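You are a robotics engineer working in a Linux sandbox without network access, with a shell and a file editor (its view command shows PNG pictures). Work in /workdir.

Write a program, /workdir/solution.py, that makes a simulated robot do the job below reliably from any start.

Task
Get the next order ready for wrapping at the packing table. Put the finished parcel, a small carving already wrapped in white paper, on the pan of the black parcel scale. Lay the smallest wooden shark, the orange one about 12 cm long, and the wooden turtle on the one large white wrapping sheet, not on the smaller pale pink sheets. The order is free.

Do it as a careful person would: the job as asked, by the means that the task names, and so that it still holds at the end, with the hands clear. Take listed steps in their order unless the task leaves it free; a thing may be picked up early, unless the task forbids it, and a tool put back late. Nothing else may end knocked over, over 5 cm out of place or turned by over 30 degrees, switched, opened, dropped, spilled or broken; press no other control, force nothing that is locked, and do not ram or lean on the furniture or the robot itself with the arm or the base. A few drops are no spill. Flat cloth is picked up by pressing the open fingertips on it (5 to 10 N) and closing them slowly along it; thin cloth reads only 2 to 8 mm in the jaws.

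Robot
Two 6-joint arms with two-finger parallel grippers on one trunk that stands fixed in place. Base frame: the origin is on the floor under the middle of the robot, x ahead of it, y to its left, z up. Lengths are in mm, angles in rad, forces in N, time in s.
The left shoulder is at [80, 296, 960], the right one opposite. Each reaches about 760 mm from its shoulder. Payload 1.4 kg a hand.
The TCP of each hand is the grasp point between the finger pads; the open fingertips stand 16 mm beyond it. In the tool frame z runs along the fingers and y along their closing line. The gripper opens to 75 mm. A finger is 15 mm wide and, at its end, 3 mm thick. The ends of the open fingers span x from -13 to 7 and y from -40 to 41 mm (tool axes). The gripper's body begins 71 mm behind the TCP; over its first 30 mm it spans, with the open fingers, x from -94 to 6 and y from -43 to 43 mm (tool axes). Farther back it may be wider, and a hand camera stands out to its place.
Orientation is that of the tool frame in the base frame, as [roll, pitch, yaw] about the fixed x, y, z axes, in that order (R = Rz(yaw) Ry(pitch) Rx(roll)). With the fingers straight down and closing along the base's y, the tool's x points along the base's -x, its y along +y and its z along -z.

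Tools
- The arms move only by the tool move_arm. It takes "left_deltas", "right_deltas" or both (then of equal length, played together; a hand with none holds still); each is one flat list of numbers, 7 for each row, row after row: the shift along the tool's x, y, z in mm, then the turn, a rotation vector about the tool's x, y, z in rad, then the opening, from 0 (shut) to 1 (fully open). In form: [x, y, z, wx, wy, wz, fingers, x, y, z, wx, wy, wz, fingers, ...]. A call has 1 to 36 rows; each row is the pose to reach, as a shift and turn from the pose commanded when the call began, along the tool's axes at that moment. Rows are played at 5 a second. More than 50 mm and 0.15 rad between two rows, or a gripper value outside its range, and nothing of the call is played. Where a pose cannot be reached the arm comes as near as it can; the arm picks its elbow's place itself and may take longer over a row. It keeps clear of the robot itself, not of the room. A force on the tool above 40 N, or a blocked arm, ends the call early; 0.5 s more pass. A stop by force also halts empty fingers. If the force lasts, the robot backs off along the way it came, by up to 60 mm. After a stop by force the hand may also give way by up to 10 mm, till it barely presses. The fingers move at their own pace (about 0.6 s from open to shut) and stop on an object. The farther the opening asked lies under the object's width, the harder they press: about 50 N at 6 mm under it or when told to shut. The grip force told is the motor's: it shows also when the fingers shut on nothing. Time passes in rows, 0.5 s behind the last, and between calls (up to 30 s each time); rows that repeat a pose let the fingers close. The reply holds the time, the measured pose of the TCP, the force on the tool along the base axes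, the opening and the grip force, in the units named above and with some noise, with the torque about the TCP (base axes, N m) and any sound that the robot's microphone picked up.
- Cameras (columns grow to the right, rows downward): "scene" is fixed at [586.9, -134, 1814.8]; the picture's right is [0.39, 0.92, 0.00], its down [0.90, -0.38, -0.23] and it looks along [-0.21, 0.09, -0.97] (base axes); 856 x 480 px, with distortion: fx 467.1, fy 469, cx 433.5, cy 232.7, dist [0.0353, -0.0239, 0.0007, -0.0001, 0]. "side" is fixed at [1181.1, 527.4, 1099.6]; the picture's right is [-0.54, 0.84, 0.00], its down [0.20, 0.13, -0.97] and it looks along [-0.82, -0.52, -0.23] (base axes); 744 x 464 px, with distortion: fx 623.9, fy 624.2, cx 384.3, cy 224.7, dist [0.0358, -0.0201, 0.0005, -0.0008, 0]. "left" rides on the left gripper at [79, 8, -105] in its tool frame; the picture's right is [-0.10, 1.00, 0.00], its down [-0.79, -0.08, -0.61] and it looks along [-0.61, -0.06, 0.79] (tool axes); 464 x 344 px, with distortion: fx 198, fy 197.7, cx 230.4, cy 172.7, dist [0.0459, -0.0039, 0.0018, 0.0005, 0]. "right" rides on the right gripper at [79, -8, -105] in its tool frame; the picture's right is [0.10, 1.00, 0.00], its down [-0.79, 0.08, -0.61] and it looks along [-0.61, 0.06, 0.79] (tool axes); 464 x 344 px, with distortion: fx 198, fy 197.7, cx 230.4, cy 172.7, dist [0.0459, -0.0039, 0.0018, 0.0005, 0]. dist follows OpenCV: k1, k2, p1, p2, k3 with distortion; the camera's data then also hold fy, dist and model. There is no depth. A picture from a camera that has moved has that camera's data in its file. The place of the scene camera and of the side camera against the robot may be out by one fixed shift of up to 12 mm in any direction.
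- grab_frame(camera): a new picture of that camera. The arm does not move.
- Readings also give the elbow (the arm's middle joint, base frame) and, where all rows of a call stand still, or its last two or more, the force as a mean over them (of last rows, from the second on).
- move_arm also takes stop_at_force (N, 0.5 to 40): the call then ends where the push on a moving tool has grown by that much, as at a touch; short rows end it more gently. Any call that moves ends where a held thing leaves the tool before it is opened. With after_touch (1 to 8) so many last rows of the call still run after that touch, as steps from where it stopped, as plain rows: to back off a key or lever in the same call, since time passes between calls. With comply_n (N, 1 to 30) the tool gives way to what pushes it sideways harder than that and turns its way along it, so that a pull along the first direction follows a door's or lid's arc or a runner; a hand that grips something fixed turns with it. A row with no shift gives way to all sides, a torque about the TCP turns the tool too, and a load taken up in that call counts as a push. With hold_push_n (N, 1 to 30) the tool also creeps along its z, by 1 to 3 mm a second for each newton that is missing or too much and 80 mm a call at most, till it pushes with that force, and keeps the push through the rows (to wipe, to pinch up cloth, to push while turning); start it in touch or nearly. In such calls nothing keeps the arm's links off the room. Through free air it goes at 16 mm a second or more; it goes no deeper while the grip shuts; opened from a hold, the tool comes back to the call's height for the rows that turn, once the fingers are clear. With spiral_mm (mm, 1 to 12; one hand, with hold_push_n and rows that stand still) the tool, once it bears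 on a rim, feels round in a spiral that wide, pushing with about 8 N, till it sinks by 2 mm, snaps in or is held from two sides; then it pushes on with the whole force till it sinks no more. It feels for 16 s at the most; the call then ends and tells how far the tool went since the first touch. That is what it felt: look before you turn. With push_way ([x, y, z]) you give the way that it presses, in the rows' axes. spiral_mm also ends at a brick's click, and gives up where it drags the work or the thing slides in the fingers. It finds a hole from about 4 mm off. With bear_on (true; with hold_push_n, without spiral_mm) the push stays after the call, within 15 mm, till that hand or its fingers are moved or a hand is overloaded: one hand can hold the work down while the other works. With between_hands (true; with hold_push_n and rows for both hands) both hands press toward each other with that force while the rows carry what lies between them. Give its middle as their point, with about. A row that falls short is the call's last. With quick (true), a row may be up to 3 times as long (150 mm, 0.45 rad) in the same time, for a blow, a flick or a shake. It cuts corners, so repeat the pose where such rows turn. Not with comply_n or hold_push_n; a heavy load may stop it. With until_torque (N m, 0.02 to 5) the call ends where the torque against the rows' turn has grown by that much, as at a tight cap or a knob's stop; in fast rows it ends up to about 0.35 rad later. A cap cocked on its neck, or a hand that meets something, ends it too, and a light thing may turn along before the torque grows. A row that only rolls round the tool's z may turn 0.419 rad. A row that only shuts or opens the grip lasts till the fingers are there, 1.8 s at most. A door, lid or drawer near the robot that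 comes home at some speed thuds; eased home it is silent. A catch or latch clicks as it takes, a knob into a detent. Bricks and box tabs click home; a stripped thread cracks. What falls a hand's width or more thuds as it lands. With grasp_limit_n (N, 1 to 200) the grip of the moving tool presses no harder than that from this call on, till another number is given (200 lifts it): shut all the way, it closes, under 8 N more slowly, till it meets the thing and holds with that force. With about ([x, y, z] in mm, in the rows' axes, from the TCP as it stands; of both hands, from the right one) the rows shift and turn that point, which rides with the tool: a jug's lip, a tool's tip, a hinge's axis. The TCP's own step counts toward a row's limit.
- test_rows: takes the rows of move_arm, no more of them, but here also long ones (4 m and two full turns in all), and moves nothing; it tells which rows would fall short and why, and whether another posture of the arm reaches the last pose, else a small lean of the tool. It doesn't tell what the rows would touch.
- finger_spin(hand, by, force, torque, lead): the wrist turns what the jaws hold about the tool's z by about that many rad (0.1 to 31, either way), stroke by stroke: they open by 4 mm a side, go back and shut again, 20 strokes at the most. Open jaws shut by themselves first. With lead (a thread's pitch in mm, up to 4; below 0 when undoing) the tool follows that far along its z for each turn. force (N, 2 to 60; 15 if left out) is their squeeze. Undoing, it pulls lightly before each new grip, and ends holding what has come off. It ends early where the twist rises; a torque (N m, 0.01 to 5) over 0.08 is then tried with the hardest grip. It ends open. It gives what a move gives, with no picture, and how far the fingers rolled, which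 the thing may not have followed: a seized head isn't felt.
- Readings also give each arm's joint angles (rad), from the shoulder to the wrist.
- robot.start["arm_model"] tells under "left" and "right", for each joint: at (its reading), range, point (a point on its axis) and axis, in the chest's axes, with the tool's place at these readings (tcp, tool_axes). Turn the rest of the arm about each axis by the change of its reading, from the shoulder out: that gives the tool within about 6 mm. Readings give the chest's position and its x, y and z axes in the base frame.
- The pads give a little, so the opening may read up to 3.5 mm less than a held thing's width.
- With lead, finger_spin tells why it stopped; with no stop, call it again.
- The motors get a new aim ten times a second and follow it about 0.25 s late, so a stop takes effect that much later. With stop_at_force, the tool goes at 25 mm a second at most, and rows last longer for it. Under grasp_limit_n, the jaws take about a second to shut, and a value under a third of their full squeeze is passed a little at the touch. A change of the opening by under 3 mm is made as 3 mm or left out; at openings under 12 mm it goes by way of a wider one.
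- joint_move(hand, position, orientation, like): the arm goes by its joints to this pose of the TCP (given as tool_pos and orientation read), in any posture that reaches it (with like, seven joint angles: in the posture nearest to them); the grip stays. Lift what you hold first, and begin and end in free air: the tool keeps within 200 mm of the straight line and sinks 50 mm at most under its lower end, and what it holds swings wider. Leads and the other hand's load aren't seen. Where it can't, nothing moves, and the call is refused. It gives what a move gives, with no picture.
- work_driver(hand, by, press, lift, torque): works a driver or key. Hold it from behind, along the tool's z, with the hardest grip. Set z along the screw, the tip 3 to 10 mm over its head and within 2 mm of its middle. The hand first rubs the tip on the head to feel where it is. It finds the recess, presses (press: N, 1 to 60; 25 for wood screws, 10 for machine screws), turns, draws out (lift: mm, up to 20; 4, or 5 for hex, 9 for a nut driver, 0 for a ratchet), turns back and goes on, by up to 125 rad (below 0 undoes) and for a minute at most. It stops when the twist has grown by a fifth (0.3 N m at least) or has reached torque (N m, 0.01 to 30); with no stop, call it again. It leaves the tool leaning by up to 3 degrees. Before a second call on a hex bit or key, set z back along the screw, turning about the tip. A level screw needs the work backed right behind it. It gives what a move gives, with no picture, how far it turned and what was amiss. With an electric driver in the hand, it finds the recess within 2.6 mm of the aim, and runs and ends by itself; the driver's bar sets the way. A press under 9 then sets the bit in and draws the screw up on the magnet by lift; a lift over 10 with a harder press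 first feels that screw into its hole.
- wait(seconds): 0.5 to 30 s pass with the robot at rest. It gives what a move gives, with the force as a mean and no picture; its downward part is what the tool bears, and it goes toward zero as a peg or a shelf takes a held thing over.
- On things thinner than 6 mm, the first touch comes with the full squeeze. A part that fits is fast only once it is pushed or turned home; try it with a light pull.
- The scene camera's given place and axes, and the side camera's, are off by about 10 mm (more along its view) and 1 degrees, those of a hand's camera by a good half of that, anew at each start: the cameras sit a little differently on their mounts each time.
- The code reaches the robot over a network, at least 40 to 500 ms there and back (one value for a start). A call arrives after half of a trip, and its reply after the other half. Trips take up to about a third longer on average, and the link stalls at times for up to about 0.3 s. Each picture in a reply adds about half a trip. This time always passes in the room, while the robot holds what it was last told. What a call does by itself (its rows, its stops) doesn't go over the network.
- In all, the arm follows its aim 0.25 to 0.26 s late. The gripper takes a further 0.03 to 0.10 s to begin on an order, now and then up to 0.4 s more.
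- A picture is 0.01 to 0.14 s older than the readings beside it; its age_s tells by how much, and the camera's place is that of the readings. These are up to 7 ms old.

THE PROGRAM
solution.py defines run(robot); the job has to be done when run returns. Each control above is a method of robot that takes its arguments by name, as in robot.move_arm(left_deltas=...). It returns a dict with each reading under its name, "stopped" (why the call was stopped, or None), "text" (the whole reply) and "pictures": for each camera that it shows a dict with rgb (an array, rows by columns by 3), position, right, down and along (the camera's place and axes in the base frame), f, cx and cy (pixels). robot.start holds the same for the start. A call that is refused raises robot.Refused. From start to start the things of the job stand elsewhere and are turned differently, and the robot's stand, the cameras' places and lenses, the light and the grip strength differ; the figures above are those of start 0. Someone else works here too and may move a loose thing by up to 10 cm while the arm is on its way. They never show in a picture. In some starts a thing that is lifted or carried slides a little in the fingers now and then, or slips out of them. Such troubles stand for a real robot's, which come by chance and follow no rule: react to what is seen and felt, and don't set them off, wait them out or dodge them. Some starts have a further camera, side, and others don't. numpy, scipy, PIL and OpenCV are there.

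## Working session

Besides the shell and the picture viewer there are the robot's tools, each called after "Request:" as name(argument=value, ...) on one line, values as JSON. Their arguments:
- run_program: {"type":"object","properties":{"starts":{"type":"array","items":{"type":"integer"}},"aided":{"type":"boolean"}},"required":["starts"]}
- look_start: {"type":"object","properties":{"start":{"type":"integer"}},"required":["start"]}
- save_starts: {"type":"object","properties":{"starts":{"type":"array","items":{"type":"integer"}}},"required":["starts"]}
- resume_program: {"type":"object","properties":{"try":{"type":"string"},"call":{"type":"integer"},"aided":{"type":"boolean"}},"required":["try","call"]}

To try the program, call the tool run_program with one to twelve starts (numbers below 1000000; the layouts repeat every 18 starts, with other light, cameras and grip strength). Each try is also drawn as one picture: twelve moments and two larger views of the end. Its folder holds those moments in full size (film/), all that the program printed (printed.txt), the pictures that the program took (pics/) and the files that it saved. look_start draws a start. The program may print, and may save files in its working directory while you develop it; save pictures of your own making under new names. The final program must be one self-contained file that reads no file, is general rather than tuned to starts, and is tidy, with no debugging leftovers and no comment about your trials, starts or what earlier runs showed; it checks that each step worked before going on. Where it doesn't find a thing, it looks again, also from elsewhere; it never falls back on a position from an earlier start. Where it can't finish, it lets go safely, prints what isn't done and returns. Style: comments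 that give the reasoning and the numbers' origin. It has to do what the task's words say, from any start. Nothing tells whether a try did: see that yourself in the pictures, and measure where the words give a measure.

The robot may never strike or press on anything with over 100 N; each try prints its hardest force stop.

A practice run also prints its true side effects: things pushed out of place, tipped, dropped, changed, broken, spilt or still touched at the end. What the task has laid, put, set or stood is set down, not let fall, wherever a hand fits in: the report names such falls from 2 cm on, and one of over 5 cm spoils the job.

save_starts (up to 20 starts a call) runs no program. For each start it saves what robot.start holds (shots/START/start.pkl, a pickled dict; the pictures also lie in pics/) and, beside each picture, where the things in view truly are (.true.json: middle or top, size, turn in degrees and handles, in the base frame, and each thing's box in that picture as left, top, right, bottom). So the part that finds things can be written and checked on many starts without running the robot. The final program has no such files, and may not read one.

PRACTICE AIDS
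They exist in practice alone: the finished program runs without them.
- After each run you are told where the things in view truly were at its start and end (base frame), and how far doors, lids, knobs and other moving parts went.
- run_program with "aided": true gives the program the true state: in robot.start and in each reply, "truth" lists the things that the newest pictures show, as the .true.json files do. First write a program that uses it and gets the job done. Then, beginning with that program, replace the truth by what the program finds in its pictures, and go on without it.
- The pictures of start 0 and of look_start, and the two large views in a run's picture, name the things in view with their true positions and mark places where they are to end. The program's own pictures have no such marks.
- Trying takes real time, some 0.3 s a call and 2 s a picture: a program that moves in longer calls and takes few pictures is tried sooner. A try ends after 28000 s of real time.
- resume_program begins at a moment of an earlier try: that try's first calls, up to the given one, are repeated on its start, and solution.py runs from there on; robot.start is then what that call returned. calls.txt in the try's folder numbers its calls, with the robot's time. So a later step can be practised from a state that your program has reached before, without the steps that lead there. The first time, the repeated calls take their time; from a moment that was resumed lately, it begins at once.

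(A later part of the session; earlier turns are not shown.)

```bash
cd /workdir; ls; wc -l src/*; cat src/50_arm.py
```

```text
build.sh
dev
pics
runs
shots
solution.py
src
src_v1
src_v2
src_v3
src_v4
start0
   71 src/10_head.py
  101 src/15_things.py
  100 src/20_view.py
  194 src/30_fit.py
  203 src/40_table.py
  217 src/50_arm.py
  128 src/60_plan.py
  218 src/70_job.py
 1232 total


# ---------------------------------------------------------------- the arms
#
# A stance of a hand is x, y, z of the TCP, then yaw, lean and roll.  With all
# three at 0 the fingers point down and close along y, the camera behind them.
# Lean tips the fingers forward about their closing line, which adds reach.

DOWN = np.diag([-1.0, 1.0, -1.0])
# Out of the scene camera's way, and with the gripper's body above the carton.
PARKED = {"left": np.array([170, 535, 1000, 65 * DEG, 0, 0]), "right": np.array([255, -410, 1000, -20 * DEG, 0, 0])}
# The hand as balls (x, y, z, radius in the tool's frame): finger bases and rail, camera, wrist.
HAND = np.array([*[[x, y, z, 4] for x, z in product((-90, -42, 2), (-59, -81)) for y in (-70, 70)],
                 [79, 0, -105, 26], [-44, 0, -166, 42]], float)


class Setback(Exception):
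    """A step has not worked; the hand lets go, and the table is looked at anew."""


class Slip(Setback):
    """The hand has lost what it held."""


def axes_of(stances):
    angles = stances[..., 3:] * [1, -1, 1]
    return Rotation.from_euler("ZYX", angles.reshape(-1, 3)).as_matrix().reshape(*angles.shape, 3) @ DOWN


def pose_of(stance):
    return Pose(stance[:3], axes_of(stance))


def carried(stances, points):
    """Where points of the tool's frame are in each of these stances."""
    return stances[..., None, :3] + points @ np.swapaxes(axes_of(stances), -1, -2)


def raised(stances, height):
    return stances + [0, 0, height, 0, 0, 0]


def drawn_back(stances, height):
    """Back along the fingers till so much higher: what lay between them stays in the camera's view."""
    along = axes_of(stances)[..., 2]
    return stances + np.concatenate([along * height / along[..., 2:], 0 * along], axis=-1)


class Arm:
    """One arm.  Its joints are soft, so every move is reckoned from where it was last read."""

    def __init__(self, robot, side):
        self.robot, self.side = robot, side
        self.shoulder = np.array(robot.start["chest position"], float) + [60, 300 if side == "left" else -300, 0]
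        self.opening = 1.0
        self.held = None
        self.slant = np.eye(3)              # how the readings are tilted against the true hand
        self.eye, self.eye_share = None, 0.35      # the camera in the tool's frame, and how well that is known
        self.note(robot.start)

    def note(self, reply):
        axes = Rotation.from_euler("xyz", reply[f"{self.side}_orientation"]).as_matrix()
        self.reading = Pose(np.array(reply[f"{self.side}_tool_pos"], float), axes)
        self.width = reply[f"{self.side}_grip_width"]

    @property
    def pose(self):
        return Pose(self.reading.at, self.slant.T @ self.reading.axes)

    @property
    def stance(self):
        angles = Rotation.from_matrix(self.pose.axes @ DOWN).as_euler("ZYX") * [1, -1, 1]
        return self.unwound(np.r_[self.reading.at, angles])

    def unwound(self, stances):
        """The same stances, their yaw within half a turn of the way the arm points."""
        out = stances[..., :2] - self.shoulder[:2]
        bearing = np.arctan2(out[..., 1], out[..., 0])
        stances = stances.astype(float)
        stances[..., 3] = bearing + wrap(stances[..., 3] - bearing)
        return stances

    def slack(self, stances):
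        """How far each stance is from the nearest limit of the arm (mm; a rad counts 200).

        Lengths and ranges are those of robot.start["arm_model"].
        """
        axes = self.slant @ axes_of(stances)
        wrist = stances[..., :3] - axes @ [44, 0, 166.3] - self.shoulder
        radius = np.hypot(wrist[..., 0], wrist[..., 1])
        outward = wrist * [1, 1, 0] / radius[..., None]
        fingers = axes[..., 2]
        pitch = np.arctan2(-fingers[..., 2], (fingers * outward).sum(axis=-1))
        sideways = np.arcsin((fingers * np.cross(UP, outward)).sum(axis=-1).clip(-1, 1))
        under = -np.sin(pitch)[..., None] * outward - np.cos(pitch)[..., None] * UP
        spin = np.arctan2((under * axes[..., 1]).sum(axis=-1), (under * axes[..., 0]).sum(axis=-1))
        ahead, above = radius - 20 - 74 * np.cos(pitch), wrist[..., 2] + 74 * np.sin(pitch)
        span, upper, fore = np.hypot(ahead, above), 264.0, 252.3
        droop = np.arccos(((span ** 2 + fore ** 2 - upper ** 2) / (2 * span * fore)).clip(-1, 1))
        nod = pitch + np.arctan2(above, ahead) - droop - 0.24
        # Nearer than 180 mm to the shoulder's axis the camera would meet the arm's foot.
        near = np.hypot(*np.moveaxis(stances[..., :2] - self.shoulder[:2], -1, 0)) - 180
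        return np.min([upper + fore - span, near, 200 * (1.536 - np.abs(nod)),
                       200 * (1.5 - np.abs(sideways)), 200 * (2.059 - np.abs(spin))], axis=0)

    def play(self, poses, **options):
        """Moves through these poses of the readings, one a row."""
        steps = [self.reading.inverse() @ pose for pose in poses]
        rows = [float(number) for step in steps for number in (*step.at, *turn_of(step.axes), self.opening)]
        try:
            reply = self.robot.move_arm(**{f"{self.side}_deltas": rows}, **options)
        except self.robot.Refused as refusal:
            raise Setback(f"a move was refused: {refusal}") from refusal
        self.note(reply)
        if self.held and (self.width < 0.5 * self.held.width or "left the tool" in (reply["stopped"] or "")):
            self.held = None
            raise Slip("it slipped out of the fingers")
        if reply["stopped"]:
            raise Setback(reply["stopped"])

    def move(self, goal, pace=35, leg=400):
        """Goes straight to a stance, at `pace` mm a row, taking a new reading every `leg` mm."""
        start, goal = self.stance, self.unwound(goal)
        rows = int(max(np.linalg.norm((goal - start)[:3]) / pace, np.abs(goal - start)[3:].sum() / 0.12)) + 1
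        done = 0
        for part in np.array_split(np.arange(rows), -(-rows // min(20, int(leg / pace)))):
            done += len(part)
            stances = np.linspace(self.stance, start + (goal - start) * done / rows, len(part) + 1)[1:]
            poses = [Pose(stance[:3], self.slant @ axes_of(stance)) for stance in stances]
            self.play(poses + poses[-1:])

    def trim(self, goal, within):
        """Makes up for what friction leaves short: ahead of the hand, across it and in height.

        What is near enough is left alone, for a joint that turns back sticks
        at first, and the others then carry the hand off sideways.
        """
        level, aim = turn(goal[3] * UP), self.reading.at
        for _ in range(4):
            short = (goal[:3] - self.reading.at) @ level
            short[np.abs(short) <= within] = 0
            if not short.any():
                return
            if self.reading.at[2] - aim[2] > 28:   # more than friction accounts for
                raise Setback("the hand rests on something")
            aim = aim + level @ short
            steps = np.linspace(0, level @ short, int(np.linalg.norm(short) / 10) + 2)
            self.play([self.reading.shifted(step) for step in (*steps[1:], steps[-1])])

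    def settle(self, goal, within, pace=15):
        self.move(goal, pace)
        self.trim(goal, within)

    def set_fingers(self, opening, rows=3, **options):
        self.opening = opening
        self.play([self.reading] * rows, **options)

    def touch_down(self, expected):
        """Sinks in small steps till the readings fall behind, and takes that push off again.

        5 mm behind is a push of about 4 N.  Well above the expected height, friction
        is the likelier cause, which holds the arm back by up to 12 mm.
        """
        behind = 0.0
        for _ in range(45):
            before = self.reading.at[2]
            self.play([self.reading.shifted(-3 * UP)] * 2)
            sunk = before - self.reading.at[2]
            behind = 0.0 if sunk > 2 else behind + 3 - sunk
            if behind > (5 if self.reading.at[2] < expected + 6 else 14):
                self.play([self.reading.shifted((behind + 3) * UP)] * 2)
                return
        raise Setback("nothing was felt under the hand")

    def look(self):
        """A picture of the hand's camera, the hand itself marked as hiding the room."""
        view = View(self.robot.grab_frame(camera=self.side)["pictures"][self.side], close=True)
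        view.clear[2 * len(view.clear) // 3:] = 0              # the gripper's body fills the lowest third
        if self.opening == 1 and self.width > 73:
            self.find_fingers(view)
        view.camera = self.pose @ (self.eye or self.reading.inverse() @ view.camera)
        for part in FINGERS.parts:
            shut = np.sign(part[0, 1]) * (75 - self.width) / 2
            view.hide(self.pose.place(part[:, :3] - [0, shut, 0]), 3)
        return view

    def find_fingers(self, view):
        """The camera sits some mm off its given place; the open fingers in its picture tell how."""
        points, normals = outline(FINGERS, self.reading, view, 5)
        seen = sample(view.clear, view.project(self.reading.place(points)) + [0, 15]) > 0.99
        shifts = np.array(list(product(np.arange(-20, 21, 2.0), repeat=3)))
        pixels = view.project(self.reading.place(points[seen] + shifts[:, None]))
        steps = view.cues(FINGERS, pixels - 2 * normals[seen]) - view.cues(FINGERS, pixels + 2 * normals[seen])
        guess = self.reading @ Pose(shifts[np.tanh(steps[0]).mean(axis=1).argmax()], np.eye(3))
        fit = refine(FINGERS, guess, view, self.reading, [10, 10, 10, 0.008, 0.008, 0.008])
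        if fit.share > self.eye_share:
            self.eye, self.eye_share = fit.pose.inverse() @ view.camera, fit.share

    def sight(self, thing, expected, tracking=False):
        """Where the hand's camera shows a thing near the expected pose, or None.

        Things lie level, so a tilt that is seen is the hand's, and is noted as that.
        """
        view = self.look()
        if tracking:
            fits = [fit for fit in find(thing, view, expected.at, 15, TRACK_DOUBT, expected.yaw)
                    if np.linalg.norm(fit.pose.at - expected.at) < 15]
        else:                     # the scene camera is out by up to 5 cm, and someone may have moved it by 10 more
            fits = (find(thing, view, expected.at, 50, AIM_DOUBT, expected.yaw)
                    or find(thing, view, expected.at, 150, HAND_DOUBT))
        if not fits:
            return None
        seen = max(fits).pose
        tilt = turn(np.cross(UP, seen.axes[:, 2]))
        self.slant = self.slant @ tilt
        level = Pose(self.reading.at + (seen.at - self.reading.at) @ tilt, tilt.T @ seen.axes)
        return Pose(level.at, turn(level.yaw * UP))
```

```bash
cd /workdir; cat src/70_job.py; cat build.sh
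```

```text
# ---------------------------------------------------------------- the job

SQUEEZE = 22                      # N: ample for some 100 g, and gentle on paper and fins
TRIES = 6                         # for each thing
# Places from which the hands' cameras together cover the table within reach.
LOOKOUTS = (("left", 400, 480), ("left", 420, 280), ("left", 400, 90),
            ("right", 400, -90), ("right", 440, -250), ("right", 450, -170))


class Job:
    def __init__(self, robot):
        self.robot = robot
        self.arms = {side: Arm(robot, side) for side in PARKED}
        self.table = None
        self.anchored = False     # whether the scene camera's error has been measured

    def travel(self, arm, goal):
        """Takes an empty hand to a stance in free air."""
        if arm.slack(goal) < -10:
            raise Setback("it is out of reach")
        if np.linalg.norm((goal - arm.stance)[:3]) > 40:
            arm.move(choose_way(arm, self.table, arm.stance, goal, fingertips(1))[1])
        arm.move(goal)

    def park(self):
        for side, arm in self.arms.items():
            arm.slant = np.eye(3)
            if np.linalg.norm((PARKED[side] - arm.stance)[:3]) > 25:
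                self.travel(arm, PARKED[side])

    def survey(self):
        """Draws the table anew, and sends the hands to look for what the scene camera doesn't show."""
        self.park()
        view = View(self.robot.grab_frame(camera="scene")["pictures"]["scene"])
        self.table = table = Table(view, SCENE_DOUBT, self.table)
        for side, x, y in LOOKOUTS:
            missing = [thing for thing in (SCALE, *ORDER) if thing not in table.poses]
            if not missing and table.sheet is not None:
                break
            self.travel(self.arms[side], np.array([x, y, TABLE_Z + 220, 0, 5 * DEG, 0]))
            view = self.arms[side].look()
            view.camera = view.camera.shifted(-table.shift)
            closer = Table(view, HAND_DOUBT, table)
            for thing in missing:
                if thing in closer.poses:
                    table.enter(thing, closer.where(thing))
            if table.sheet is None:
                table.sheet = closer.sheet
        self.park()

    def check_scale(self):
        """Finds the scale with the hand's camera.  That also tells the scene camera's error."""
        if SCALE not in self.table.poses:
            raise Setback("the scale is not to be seen")
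        arm, expected = self.arms["right"], self.table.where(SCALE)
        if not self.anchored:     # the fingers show best against the pale cloth and sheet, away from the carton
            self.travel(arm, np.r_[expected.at + [-25, 140, 215], 30 * DEG, 0, 0])
            arm.look()
        # From here the whole scale is in view, and the gripper's body is above the carton.
        self.travel(arm, np.r_[expected.at + [-25, 20, 215], 0, 0, 0])
        seen = arm.sight(SCALE, expected)
        if seen is None:
            del self.table.poses[SCALE]            # so it is looked for everywhere again
            raise Setback("the hand's camera doesn't show the scale")
        if abs(wrap(seen.yaw - expected.yaw)) < 15 * DEG:      # else the two cameras haven't seen the same
            self.table.shift = self.table.shift + (seen.at - expected.at) * [1, 1, 0]
            self.anchored = True
        self.table.enter(SCALE, seen)

    def aim(self, thing):
        """Brings the better placed hand over the thing, and returns that arm and its grip."""
        table = self.table
        plans = [(*choose_grip(arm, table, thing), arm) for arm in self.arms.values()]
        _, grip, arm = min(plans, key=lambda plan: plan[0])
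        for number in range(4):
            if grip is None:
                raise Setback("no grip can be reached")
            expected = table.where(thing)
            for height in (HOVER, HOVER + 70):     # from higher up the hand's shade falls elsewhere
                self.travel(arm, drawn_back(on_thing(grip, expected.at, expected.yaw), height))
                seen = arm.sight(thing, expected)
                if seen:
                    break
            else:
                raise Setback("the hand's camera doesn't show it")
            off, turned = (seen.at - expected.at) * [1, 1, 0], abs(wrap(seen.yaw - expected.yaw))
            if number == 0 and thing is not PARCEL and np.linalg.norm(off) < 30:
                table.shift = table.shift + off    # far from the scale, the camera's error is a little different
            table.enter(thing, seen)
            # The joints' play alone makes two looks differ by up to 15 mm.
            if number > 0 and np.linalg.norm(off) < 6 * (number + 1) and turned < 6 * DEG:
                return arm, grip
            grip = choose_grip(arm, table, thing)[1]
        raise Setback("it doesn't lie still")

    def take(self, arm, thing, grip):
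        """Comes down round the thing, looking again on the way, and shuts the fingers."""
        pose = self.table.where(thing)
        arm.opening = thing.opening
        arm.settle(drawn_back(on_thing(grip, pose.at, pose.yaw), thing.height + 8), (6, 6, 5))
        pose = arm.sight(thing, pose, tracking=True)
        if pose is None:
            raise Setback("it is no longer where it was")
        height_only = (np.inf, np.inf, thing.leeway[2])        # so low, a shift would drag the fingertips
        for _ in range(3):
            goal = on_thing(grip, pose.at, pose.yaw)
            arm.move(raised(goal, 6), pace=10)
            # A hand left far too high is held by friction or rests on the thing; only a look tells which.
            low = arm.reading.at[2] < goal[2] + 20
            if low:
                arm.trim(goal, height_only)
            seen = arm.sight(thing, pose, tracking=True)
            # Once the fingers are round the parcel they hide much of it; the grip's width will tell.
            if seen is None and not (low and thing is PARCEL):
                raise Setback("it is no longer where it was")
            pose = seen or pose
            if not low and abs(pose.local(arm.reading.at)[1] - grip[1]) > thing.leeway[1]:
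                raise Setback("a finger came down on it")
            goal = on_thing(grip, pose.at, pose.yaw)
            arm.trim(goal, height_only)                        # too high, the jaws ride up a round back
            miss = pose.local(arm.reading.at) - grip[:3]
            if (np.abs(miss) < np.add(thing.leeway, (0, 0, 3))).all():
                break
            arm.move(raised(arm.stance, 15), pace=10)
            arm.settle(drawn_back(goal, 15), (4, 4, 5))
        else:
            raise Setback("the fingers don't come round it")
        arm.set_fingers(0, rows=6, grasp_limit_n=SQUEEZE)
        if abs(arm.width - thing.width) > 9:
            raise Setback(f"the grip is {arm.width:.0f} mm wide, not about {thing.width:.0f}")
        arm.held = thing
        self.table.enter(thing, pose)
        return grip + [miss[0], 0, miss[2], 0, 0, 0]           # the jaws centre it, but only sideways

    def carry(self, arm, thing, grip):
        """Takes the held thing to its place, low over the table and round what stands there."""
        table = self.table
        _, goal = choose_place(arm, table, thing, grip, resting_places(table, thing))
        if goal is None:
            raise Setback("its place cannot be reached")
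        start = arm.stance
        balls = np.r_[fingertips(thing.width / 75), np.c_[pose_of(grip).local(thing.footprint), np.zeros(16)]]
        ways = []
        low, but = (CARRY + PAN[2], (thing, SCALE)) if thing is PARCEL else (CARRY, (thing,))
        for height, cost in ((low, 0), (low + HEAP_HEIGHT, 300)):      # over the top only where there is no way round
            above, over = (raised(end, TABLE_Z + height - table.floor_at(end[:3])) for end in (start, goal))
            way_cost, corner = choose_way(arm, table, above, over, balls, but, over_table=True)
            ways.append((cost + way_cost, above, corner, over))
        _, above, corner, over = min(ways, key=lambda way: way[0])
        arm.settle(above, (20, 20, 6), pace=10)
        for stance in (corner, over):
            arm.move(stance, pace=18, leg=75)
        arm.trim(over, (5, 5, 8))
        return goal[2]

    def let_go(self, arm, expected=TABLE_Z + 25):
        """Sets down what the hand holds, and draws it back clear of the table."""
        if arm.held:
            arm.touch_down(expected)
            arm.held = None
        if arm.opening == 0 and arm.width > 8:
            arm.set_fingers(min(1.0, (arm.width + 20) / 75))               # no wider, for the tips may touch the sheet
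        height = TABLE_Z + HOVER + 20 - arm.reading.at[2]
        if height > 10:
            arm.move(raised(arm.stance, height), pace=15, leg=60)       # straight up, or the tips drag the sheet
        if arm.opening < 1:
            arm.set_fingers(1.0, rows=1)

    def put_in_place(self, thing):
        if thing is PARCEL or not self.anchored and SCALE in self.table.poses:
            self.check_scale()
        if thing not in self.table.poses:
            raise Setback("it is not to be seen")
        if thing is not PARCEL and self.table.sheet is None:
            raise Setback("the white sheet is not to be seen")
        arm, grip = self.aim(thing)
        grip = self.take(arm, thing, grip)
        self.let_go(arm, self.carry(arm, thing, grip))

    def recover(self):
        """Empties both hands and lifts them, whatever has gone wrong."""
        for arm in self.arms.values():
            for _ in range(3):
                try:
                    self.let_go(arm)
                    break
                except Setback as setback:
                    print(f"{arm.side} hand: {setback}")


def run(robot):
    job = Job(robot)
    tries = dict.fromkeys(ORDER, 0)
    waiting, fallen = list(ORDER), set()
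    for _ in range(TRIES * len(ORDER) + 1):
        thing = None
        try:
            job.survey()
            waiting = [thing for thing in ORDER if not job.table.in_place(thing)]
            # What has fallen is laid down anew, even if it fell into its place.
            to_do = [thing for thing in ORDER if (thing in waiting or thing in fallen) and tries[thing] < TRIES]
            if not to_do:
                break
            thing = min(to_do, key=tries.get)
            tries[thing] += 1
            fallen.discard(thing)
            job.put_in_place(thing)
        except Setback as setback:
            print(f"{thing.name if thing else 'looking round'}: {setback}")
            if isinstance(setback, Slip):
                fallen.add(thing)
            job.recover()
    if waiting:
        print("Not done:", ", ".join(f"the {thing.name} is not in its place" for thing in waiting))
    else:
        print("Done: the parcel is on the scale, the shark and the turtle are on the white sheet.")
#!/bin/bash
cd /workdir
if [ "$1" = dev ]; then cat src/*.py dev/devwrap.py > solution.py
elif [ "$1" = stress ]; then (cat src/*.py; echo "STRESS=$2"; cat dev/stress.py dev/devwrap.py) > solution.py
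else cat src/*.py > solution.py; fi
python -c "import ast;ast.parse(open('/workdir/solution.py').read())" && wc -l solution.py
```

```bash
cd /workdir; ls runs | tail -40; cat dev/util.py; cat dev/devwrap.py; cat dev/stress.py
```

```text
012_start22
012_start25
012_start27
012_start29
012_start30
012_start32
013_start0
013_start26
013_start30
013_start33
013_start38
013_start42
013_start47
013_start56
014_start0
014_start38
014_start42
014_start47
015_start100
015_start101
015_start102
015_start103
015_start25
015_start26
015_start30
015_start38
016_start103
016_start104
016_start105
016_start106
016_start107
016_start108
016_start109
016_start26
017_start110
017_start111
017_start112
017_start113
017_start114
017_start115
import pickle, json, glob, numpy as np, cv2
from scipy.spatial.transform import Rotation as Rot
np.set_printoptions(precision=2, suppress=True, linewidth=170)
def rv(v): return Rot.from_rotvec(v).as_matrix()
def Kof(p): return np.array([[p['f'],0,p['cx']],[0,p.get('fy',p['f']),p['cy']],[0,0,1]])
def pose(p): return np.stack([p['right'],p['down'],p['along']],1),np.array(p['position'],float)
def proj(p,X,R=None,c=None):
    if R is None:R,c=pose(p)
    Xc=(np.asarray(X,float)-c)@R
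    x=Xc[...,0]/Xc[...,2];y=Xc[...,1]/Xc[...,2];r2=x*x+y*y
    k1,k2,p1,p2,k3=p['dist'];g=1+r2*(k1+r2*(k2+r2*k3))
    u=np.stack([p['f']*(x*g+2*p1*x*y+p2*(r2+2*x*x))+p['cx'],p['fy']*(y*g+p1*(r2+2*y*y)+2*p2*x*y)+p['cy']],-1)
    u[(Xc[...,2]<1)|(r2>2.6)]=-1e4
    return u
def rays(p,uv):
    n=cv2.undistortPointsIter(np.asarray(uv,float).reshape(-1,1,2),Kof(p),np.array(p['dist'],float),None,None,(3,30,1e-6)).reshape(-1,2)
    d=np.c_[n,np.ones(len(n))];return d/np.linalg.norm(d,axis=1)[:,None]
def ortho(p,x0,x1,y0,y1,z,s=1.,R=None,c=None):
    X,Y=np.meshgrid(np.arange(x0,x1,1/s),np.arange(y0,y1,1/s),indexing='ij')
    u=proj(p,np.stack([X,Y,np.full_like(X,z)],-1),R,c).astype(np.float32)
    return cv2.remap(p['rgb'],u[...,0],u[...,1],cv2.INTER_CUBIC)
def shot(s):
    d=pickle.load(open(f'/workdir/shots/{s}/start.pkl','rb'));T={}
    for f in glob.glob(f'/workdir/shots/{s}/pics/*.true.json'):
        for t in json.load(open(f))['things']: T[t['name']]=t
    return d,T
def grid(ims,cols,out,rgb=True):
    H=max(i.shape[0] for i in ims); W=max(i.shape[1] for i in ims)
    rows=(len(ims)+cols-1)//cols
    M=np.zeros((rows*H,cols*W,3),np.uint8)
    for k,i in enumerate(ims):
        if i.ndim==2:i=np.dstack([i]*3)
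        M[k//cols*H:k//cols*H+i.shape[0],k%cols*W:k%cols*W+i.shape[1]]=i
    cv2.imwrite(out,M[:,:,::-1] if rgb else M)
def rect(t):
    a=np.radians(t['yaw']);R=np.array([[np.cos(a),-np.sin(a)],[np.sin(a),np.cos(a)]])
    return (np.array([[1,1],[1,-1],[-1,-1],[-1,1]])*np.array(t['size'][:2])/2)@R.T+t.get('centre',t.get('top'))[:2]
def load(run):
    L=pickle.load(open(f'/workdir/runs/{run}/log.pkl','rb'));last=None
    for n,k,r in L:
        if 'left_tool_pos' in r: last={a:b for a,b in r.items() if a.startswith(('left_','right_'))}
        else: r.update(last)
    return L
def overlay(L,th,p,v,rgb,size=300,pad=30,label=''):
    loc,nr=L['outline'](th,p,v,2.0);px=v.project(p.place(loc));q=px.clip([0,0],rgb.shape[1::-1]);c=(q.max(0)+q.min(0))/2;k=size/(np.ptp(q,axis=0).max()+pad)
    im=cv2.warpAffine(rgb,np.array([[k,0,size/2-k*c[0]],[0,k,size/2-k*c[1]]]),(size,size),flags=cv2.INTER_CUBIC)
    for q in (px-c)*k+size/2: cv2.circle(im,(int(round(q[0])),int(round(q[1]))),1,(0,255,255),-1)
    cv2.putText(im,label,(3,14),0,.45,(0,255,0),1)
    return im


# ---- development log
import pickle as _pk, time as _time, sys as _sys
class _Log:
    def __init__(s,robot):
        s.r=robot; s.start=robot.start; s.Refused=robot.Refused; s.L=[('start',{},robot.start)]; s.N=[]
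    def __getattr__(s,n):
        f=getattr(s.r,n)
        def g(*a,**k):
            fr=_sys._getframe(1);st=[]
            while fr and fr.f_code.co_name!='_run':
                if fr.f_code.co_name not in('w','run'): st.append(fr.f_code.co_name)
                fr=fr.f_back
            r=f(*a,**k); r['stack']='<'.join(st[:4]); s.L.append((n,k,r)); return r
        return g
_LOG=[None]
def _plain(x):
    if isinstance(x,Pose): return ('pose',x.at.copy(),x.axes.copy())
    if isinstance(x,Thing): return x.name
    if isinstance(x,Shape): return next((t.name for t in (SCALE,*ORDER) if x in t.shapes),'fingers')
    if isinstance(x,(list,tuple)): return [_plain(y) for y in x]
    if isinstance(x,(Arm,)): return x.side
    if isinstance(x,(View,Table)): return None
    return x
def _note(*a): _LOG[0].N.append((len(_LOG[0].L)-1,*_plain(a)))
def _wrap(name,after,owner=None):
    f=getattr(owner,name) if owner else globals()[name]
    def w(*a,**k):
        r=f(*a,**k); after(r,*a,**k); return r
    if owner: setattr(owner,name,w)
    else: globals()[name]=w
_wrap('refine',lambda r,th,p,v,*a:_note('refine',th,r.pose,r.share,v.camera))
_wrap('sight',lambda r,s,th,e,*a,**k:_note('sight',s,th,e,r,s.slant.copy(),s.reading,s.eye),Arm)
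_wrap('move',lambda r,s,g,*a,**k:_note('move',s,s.unwound(g),s.stance),Arm)
_wrap('choose_grip',lambda r,a,t,th,*x:_note('grip',a,th,r))
_wrap('choose_way',lambda r,a,t,s,g,*x,**k:_note('way',a,s,g,r))
_wrap('survey',lambda r,s,*a:_note('survey',[(t,s.table.where(t)) for t in s.table.poses],s.table.shift),Job)
_run0=run
def _run(robot):
    _LOG[0]=_Log(robot);t=_time.time()
    try: _run0(_LOG[0])
    finally:
        _pk.dump(_LOG[0].L,open('log.pkl','wb'));_pk.dump(_LOG[0].N,open('notes.pkl','wb'))
def run(robot): _run(robot)


# ---- development: lets go of each thing once, somewhere on its way or near its start
_DONE=set();_RNG=[None];_JOB=[None]
_init0=Job.__init__
def _init(s,robot):
    _init0(s,robot);_JOB[0]=s;_RNG[0]=np.random.default_rng(int(abs(robot.start['left_tool_pos'][0]*10))+int(robot.start['pictures']['scene']['rgb'].sum()%1000))
Job.__init__=_init
_carry0=Job.carry;_move0=Arm.move;_PLAN=[None]
def _carry(s,arm,thing,grip):
    R=_RNG[0];_PLAN[0]=None
    if thing not in _DONE and thing.name in STRESS:
        _DONE.add(thing)
        if R.random()<STRESS[thing.name]:
            t=s.table;p=t.where(thing)
            for _ in range(200):
                a=R.uniform(0,2*np.pi) if thing is not PARCEL or R.random()<.4 else R.uniform(1,2.1);d=R.uniform(50,100)*np.array([np.cos(a),np.sin(a),0]);g=arm.stance+np.r_[d,R.uniform(-.4,.4),0,0]
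                pts=p.place(thing.footprint)+d
                if t.gaps(pts,0,[thing])>8 and t.read(t.top,pts).min()>0 and hardship(arm,t,g[None],fingertips(.7),(thing,))[0]<100: break
            else: return _carry0(s,arm,thing,grip)
            arm.move(raised(arm.stance,25),pace=10);arm.move(raised(g,25),pace=15);arm.move(raised(g,10),pace=10);s.let_go(arm,g[2])
            raise Setback(f'TEST shifted by {d[:2].round()}')
        _PLAN[0]=[R.integers(2),R.uniform(.15,1)]
    return _carry0(s,arm,thing,grip)
Job.carry=_carry
def _move(s,goal,pace=35,leg=400):
    P=_PLAN[0]
    if P and leg==75:
        if P[0]==0:
            _PLAN[0]=None;st=s.stance;_move0(s,st+(s.unwound(goal)-st)*P[1],pace,leg)
            w=s.width;s.held=None;s.set_fingers(min(1,(w+14)/75));raise Slip('TEST let go')
        P[0]-=1
    return _move0(s,goal,pace,leg)
Arm.move=_move
```

```bash
cd /workdir; cat src/10_head.py src/15_things.py src/20_view.py
```

```text
"""Gets an order ready at the packing table.

The parcel goes on the pan of the scale (right hand); the small shark and the
turtle go on the white sheet (left hand).  The scene camera says roughly where
things are.  It and the arm's readings are both off by a centimetre or more, so
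each grip is aimed with the hand's own camera, by fitting the thing's outline.
After every step the table is looked at again, and whatever is not in its place
is taken up anew.  Lengths are in mm, angles in rad, all in the base frame.
"""
from dataclasses import dataclass, field
from itertools import product

import cv2
import numpy as np
from scipy import ndimage
from scipy.spatial.transform import Rotation

TABLE_Z = 750.0                   # the table's top; the hand's camera measures it again before each grip
UP = np.array([0.0, 0.0, 1.0])
DEG = np.pi / 180


def turn(vector):
    """The rotation matrix of a rotation vector."""
    return Rotation.from_rotvec(vector).as_matrix()


def turn_of(matrix):
    """The rotation vector of a rotation matrix."""
    return Rotation.from_matrix(matrix).as_rotvec()


def unit(vectors):
    return vectors / np.maximum(np.linalg.norm(vectors, axis=-1, keepdims=True), 1e-9)


def wrap(angle, period=2 * np.pi):
    return (angle + period / 2) % period - period / 2


@dataclass
class Pose:
    """A place and the three axes there (as columns)."""
    at: np.ndarray
    axes: np.ndarray

    @staticmethod
    def lying(x, y, yaw, z=TABLE_Z):
        return Pose(np.array([x, y, z], float), turn(yaw * UP))

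    @property
    def yaw(self):
        return np.arctan2(self.axes[1, 0], self.axes[0, 0])

    def place(self, points):
        """Points given in this frame, in the base frame."""
        return np.asarray(points, float) @ self.axes.T + self.at

    def local(self, points):
        """Points given in the base frame, in this frame."""
        return (np.asarray(points, float) - self.at) @ self.axes

    def __matmul__(self, other):
        """A pose given in this frame, in the base frame."""
        return Pose(self.place(other.at), self.axes @ other.axes)

    def inverse(self):
        return Pose(-self.at @ self.axes, self.axes.T)

    def shifted(self, by):
        return Pose(self.at + by, self.axes)


# ---------------------------------------------------------------- the things

@dataclass(eq=False)
class Shape:
    """What the cameras look for: x along its length, z up from what it lies on.

    Each part is the hull of some ellipsoids, given as x, y, z and three radii.
    The sizes are taken from pictures of the things.
    """
    parts: list
    cues: dict                    # measures of View in which it stands out, and the least step of a clear edge
    panels: list = ()             # paler faces within the outline, whose rims show as well
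    faint: bool = False           # whether it may lie on its own colour, so that any sharp edge has to do

    def __post_init__(self):
        self.balls = balls = np.concatenate(self.parts)
        self.radius = (np.hypot(balls[:, 0], balls[:, 1]) + balls[:, 3:5].min(axis=1)).max()
        self.height = (balls[:, 2] + balls[:, 5]).max()


@dataclass(eq=False)
class Thing:
    """A thing on the table, and how to take it."""
    name: str
    shapes: list                  # one for each way in which it can lie
    least_share: tuple            # of its outline that must lie on edges: for the scene camera, for a hand's
    width: float = 0.0            # across it, where it is gripped
    opening: float = 1.0          # of the fingers as they come down round it
    grip_at: tuple = (0.0,)       # places along it that the fingers can take, the best first
    tip_height: float = 3.5       # of the fingertips over what it lies on; a carving is widest 10 mm up
    leeway: tuple = (6, 6, 2)     # how far the grip may be out along it, across it and in height

    def __post_init__(self):
        self.radius = max(shape.radius for shape in self.shapes)
        self.height = max(shape.height for shape in self.shapes)
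        # Its footprint: the point that stands out farthest in each of 16 directions.
        balls = np.concatenate([shape.balls for shape in self.shapes])
        angles = np.linspace(0, 2 * np.pi, 16, endpoint=False)
        ways = np.c_[np.cos(angles), np.sin(angles), 0 * angles]
        points = (balls[:, None, :3] * [1, 1, 0] + balls[:, None, 3:] * ways).reshape(-1, 3)
        self.footprint = points[(points @ ways.T).argmax(axis=0)]


def limb(*balls):
    """The parts between each of these ellipsoids and the next."""
    return [np.array(pair) for pair in zip(balls, balls[1:])]


def both_sides(parts):
    return [np.multiply(part, [1, side, 1, 1, 1, 1]) for part in parts for side in (1, -1)]


def box(xs, width, zs, corner, slope=0.0):
    """A box with rounded upright edges, from and to these x and z, rising along x by the slope."""
    half = width / 2 - corner
    return [np.array([[x, y, z + slope * x, corner, corner, 0.5] for x, y, z in
                      product((xs[0] + corner, xs[1] - corner), (-half, half), (zs[0] + 0.5, zs[1] - 0.5))])]


def on_its_side(parts, middle):
    """The same parts rolled a quarter turn to the right, about a lengthwise axis at this height."""
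    return [part[:, [0, 2, 1, 3, 5, 4]] * [1, -1, 1, 1, 1, 1] + [0, middle, middle, 0, 0, 0] for part in parts]


WOOD = {"wood": 0.15}
SHARK_PARTS = [                   # body, back fin, side fin, tail
    *limb([39.6, -2.2, 12.1, 9.7, 6.5, 5.7], [23.4, -0.9, 11.1, 16.6, 11.1, 8.7],
          [-6.6, 0.1, 10.4, 18, 9.7, 8.9], [-42.2, -1.3, 12, 8.8, 3.8, 3.5]),
    *limb([16.7, -5.9, 23.6, 3.5, 3.3, 0.8], [15.4, -8.3, 37.3, 0.8, 1.1, 0.8]),
    *limb([26.7, 8.7, 10.5, 9.3, 3.5, 2.4], [15.3, 27.5, 2.3, 0.7, 2.3, 1.9]),
    *limb([-54.4, -1.5, 24.9, 0.7, 1.7, 0.8], [-46.8, -0.1, 13.8, 3.2, 3.1, 6], [-53.4, 1.5, 1.2, 0.8, 0.9, 0.8])]
TURTLE_PARTS = [                  # shell, head, front flippers, hind flippers
    np.array([[0, 0, 9.8, 29.4, 22.4, 10.9]]),
    *limb([25.4, 0, 7.7, 4.4, 5, 3.4], [38.6, 0, 11.2, 5.7, 5.8, 4.6]),
    *both_sides(limb([20.1, 17.8, 5.7, 5.4, 5.9, 3.2], [21.7, 31.8, 3.4, 5, 3.4, 3.3], [11.1, 42, 0, 1.4, 0.8, 0.7])),
    *both_sides(limb([-22.3, 14.4, 5.6, 6.8, 5.7, 2.3], [-31.4, 21, 2.7, 6.4, 1.1, 1.9]))]
PARCEL_PARTS = [np.r_[box((-59, 59), 48, (0, 28), 3)[0], [[0, 0, 31.5, 10, 10, 0.5]]]]      # the fold makes a hump

# The shark is taken behind its fins; the turtle across its shell, between the flippers.
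SHARK = Thing("shark", [Shape(SHARK_PARTS, WOOD), Shape(on_its_side(SHARK_PARTS, 11), WOOD)], (0.77, 0.7),
              width=22, opening=0.7, grip_at=(-2,))
TURTLE = Thing("turtle", [Shape(TURTLE_PARTS, WOOD)], (0.72, 0.7), width=46, opening=0.92, grip_at=(-2,))
PARCEL = Thing("parcel", [Shape(PARCEL_PARTS, {"paper": 0.03}, panels=box((-58, 58), 47, (26, 27), 3), faint=True)],
               (0.66, 0.7), width=50, grip_at=(0, -10, 10, -20, 20, -30, 30), tip_height=8, leeway=(12, 7, 4))
SCALE = Thing("scale", [Shape(box((-110, 110), 170, (0, 16.5), 17, slope=0.03), {"black": 0.15},
                              panels=box((-98, -73), 61, (15.5, 16.5), 1, slope=0.03))], (0.47, 0.6))
PAN = np.array([17.0, 0.0, 17.0])            # the pan's middle on the scale, whose display is at -x
# Faces whose colour is checked: x, y, z of the middle, half the length and half the width.
PARCEL_TOP, SCALE_TOP, DISPLAY = (0, 0, 30, 50, 18), (0, 0, 18, 100, 75), (-85, 0, 18, 9, 26)
# The corners of the white sheet round its middle; it is cut askew.
SHEET = np.array([[-117, -227], [-163, 147], [-152, 201], [153, 224], [169, 170], [121, -208]])
ORDER = (PARCEL, SHARK, TURTLE)

# One finger in the tool's frame, fully open, as the hand's camera sees it.
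FINGER = [np.array([[*corner, 0.3, 0.3, 0.3] for corner in part]) for part in (
    [(6.5, 38, 16), (6.5, 40.1, 16), (-5.2, 38, 15.4), (6.5, 45, -11), (-56, 38, -55)],
    [(6.5, 45, -11), (6.5, 58.6, -42.5), (-56, 38, -55)],
    [(6.5, 58.6, -42.5), (6.5, 62.1, -55), (-56, 38, -55)])]
FINGERS = Shape(both_sides(FINGER), {"dark": 0.3})


# ---------------------------------------------------------------- pictures

class View:
    """A picture, the camera's place, and the colour measures used on it.

    Ratios of the colours change little with light and shade.  The cloth is
    pinkish: white paper is less red and less yellow than it, the wood far redder.
    """

    def __init__(self, picture, close=False):
        self.close = close        # whether it is a hand's, whose shade falls on what it shows
        axes = np.stack([picture["right"], picture["down"], picture["along"]], axis=1)
        self.camera = Pose(np.array(picture["position"], float), turn(turn_of(axes)))
        self.focal = np.array([picture["f"], picture.get("fy", picture["f"])], float)
        self.centre = np.array([picture["cx"], picture["cy"]], float)
        self.dist = np.array(picture.get("dist", np.zeros(5)), float)
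        # The 4 keeps the grain of dark pixels out of the ratios.
        rgb = cv2.GaussianBlur(picture["rgb"].astype(np.float32), (0, 0), 0.8) + 4
        red, green, blue = cv2.split(np.log(rgb))
        self.red = red - green
        self.light = green - np.percentile(green, 90)      # about 0 on the lit cloth
        self.sharp = sharp_edges(self.light)
        # For finding edges: differences over the brightness round about, which
        # a blurred edge crosses half way just where it truly lies.
        around = cv2.GaussianBlur(rgb[..., 1], (0, 0), 6)
        self.wood = (rgb[..., 0] - 1.1 * rgb[..., 1]) / around
        self.dark = -rgb[..., 1] / around
        self.black = -np.exp(self.light)
        # A hand's shade reddens what it looks at.  Black is as colourless as paper, but darker than any shade.
        self.paper = np.interp(self.light, [-2.5, -1.25, 0], [-0.3, 0.1 * close, 0]) - self.red - 0.5 * (green - blue)
        self.clear = np.zeros_like(green)                  # 1 where the room can be seen
        self.clear[2:-2, 2:-2] = 1

    def flat(self, points):
        """Points as a pinhole camera of focal length 1 sees them."""
        local = self.camera.local(points)
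        return local[..., :2] / np.maximum(local[..., 2:], 1.0)

    def project(self, points):
        flat = self.flat(points)
        x, y = flat[..., 0], flat[..., 1]
        r2 = np.minimum(x * x + y * y, 3.0)                # the lens model folds back far outside the picture
        k1, k2, p1, p2, k3 = self.dist
        gain = 1 + r2 * (k1 + r2 * (k2 + r2 * k3))
        bent = np.stack([x * gain + 2 * p1 * x * y + p2 * (r2 + 2 * x * x),
                         y * gain + 2 * p2 * x * y + p1 * (r2 + 2 * y * y)], axis=-1)
        return bent * self.focal + self.centre

    def on_level(self, flat, z):
        """Where the rays through these points of the pinhole picture meet the height z."""
        rays = np.c_[flat, np.ones(len(flat))] @ self.camera.axes.T
        return self.camera.at + rays * (z - self.camera.at[2]) / np.minimum(rays[:, 2:], -0.05)

    def cues(self, shape, pixels):
        """The shape's measures at these pixels, scaled so that a step of 1 is a clear edge."""
        return np.stack([sample(getattr(self, name), pixels) / step for name, step in shape.cues.items()])

    def on_face(self, measure, pose, face):
        """A measure's values all over a level face of a thing that lies in this pose."""
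        x, y, z, length, width = face
        steps = np.linspace(-1, 1, 13)
        return sample(measure, self.project(pose.place(level_grid(x + length * steps, y + width * steps, z))))

    def hull(self, points):
        """The polygon round these points in the picture."""
        return cv2.convexHull(self.project(points).clip(-5000, 5000).astype(np.int32))

    def hide(self, points, margin):
        """Marks what lies behind the hull of these points as not seen."""
        cv2.fillConvexPoly(self.clear, self.hull(points), 0)
        cv2.polylines(self.clear, [self.hull(points)], True, 0, 2 * margin + 1)


def sample(image, pixels):
    """The picture's values at these pixels, 0 outside it."""
    return ndimage.map_coordinates(image, [pixels[..., 1], pixels[..., 0]], order=1)


def slope(image):
    """The rise from column to column and from row to row, as complex numbers."""
    rows, columns = np.gradient(image)
    return columns + 1j * rows


def sharp_edges(light):
    """Sharp edges as complex numbers: their strength (0 to 1), and their angle doubled.

    Doubling lets either side be the paler.  White on white, an edge is a step
    of a few per cent.  That of a shadow is far stronger, but soft: blurring
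    the picture hardly flattens it.
    """
    fine, soft = slope(light), slope(cv2.GaussianBlur(light, (0, 0), 2.5))
    strength = np.tanh(np.maximum(np.abs(fine) - 1.25 * np.abs(soft), 0) / 0.006)      # the grain is about 0.003
    return ndimage.gaussian_filter(strength * np.exp(2j * np.angle(fine)), 1.2)


def level_grid(xs, ys, z):
    return np.stack(np.meshgrid(xs, ys, [z], indexing="ij"), axis=-1)[:, :, 0]
```

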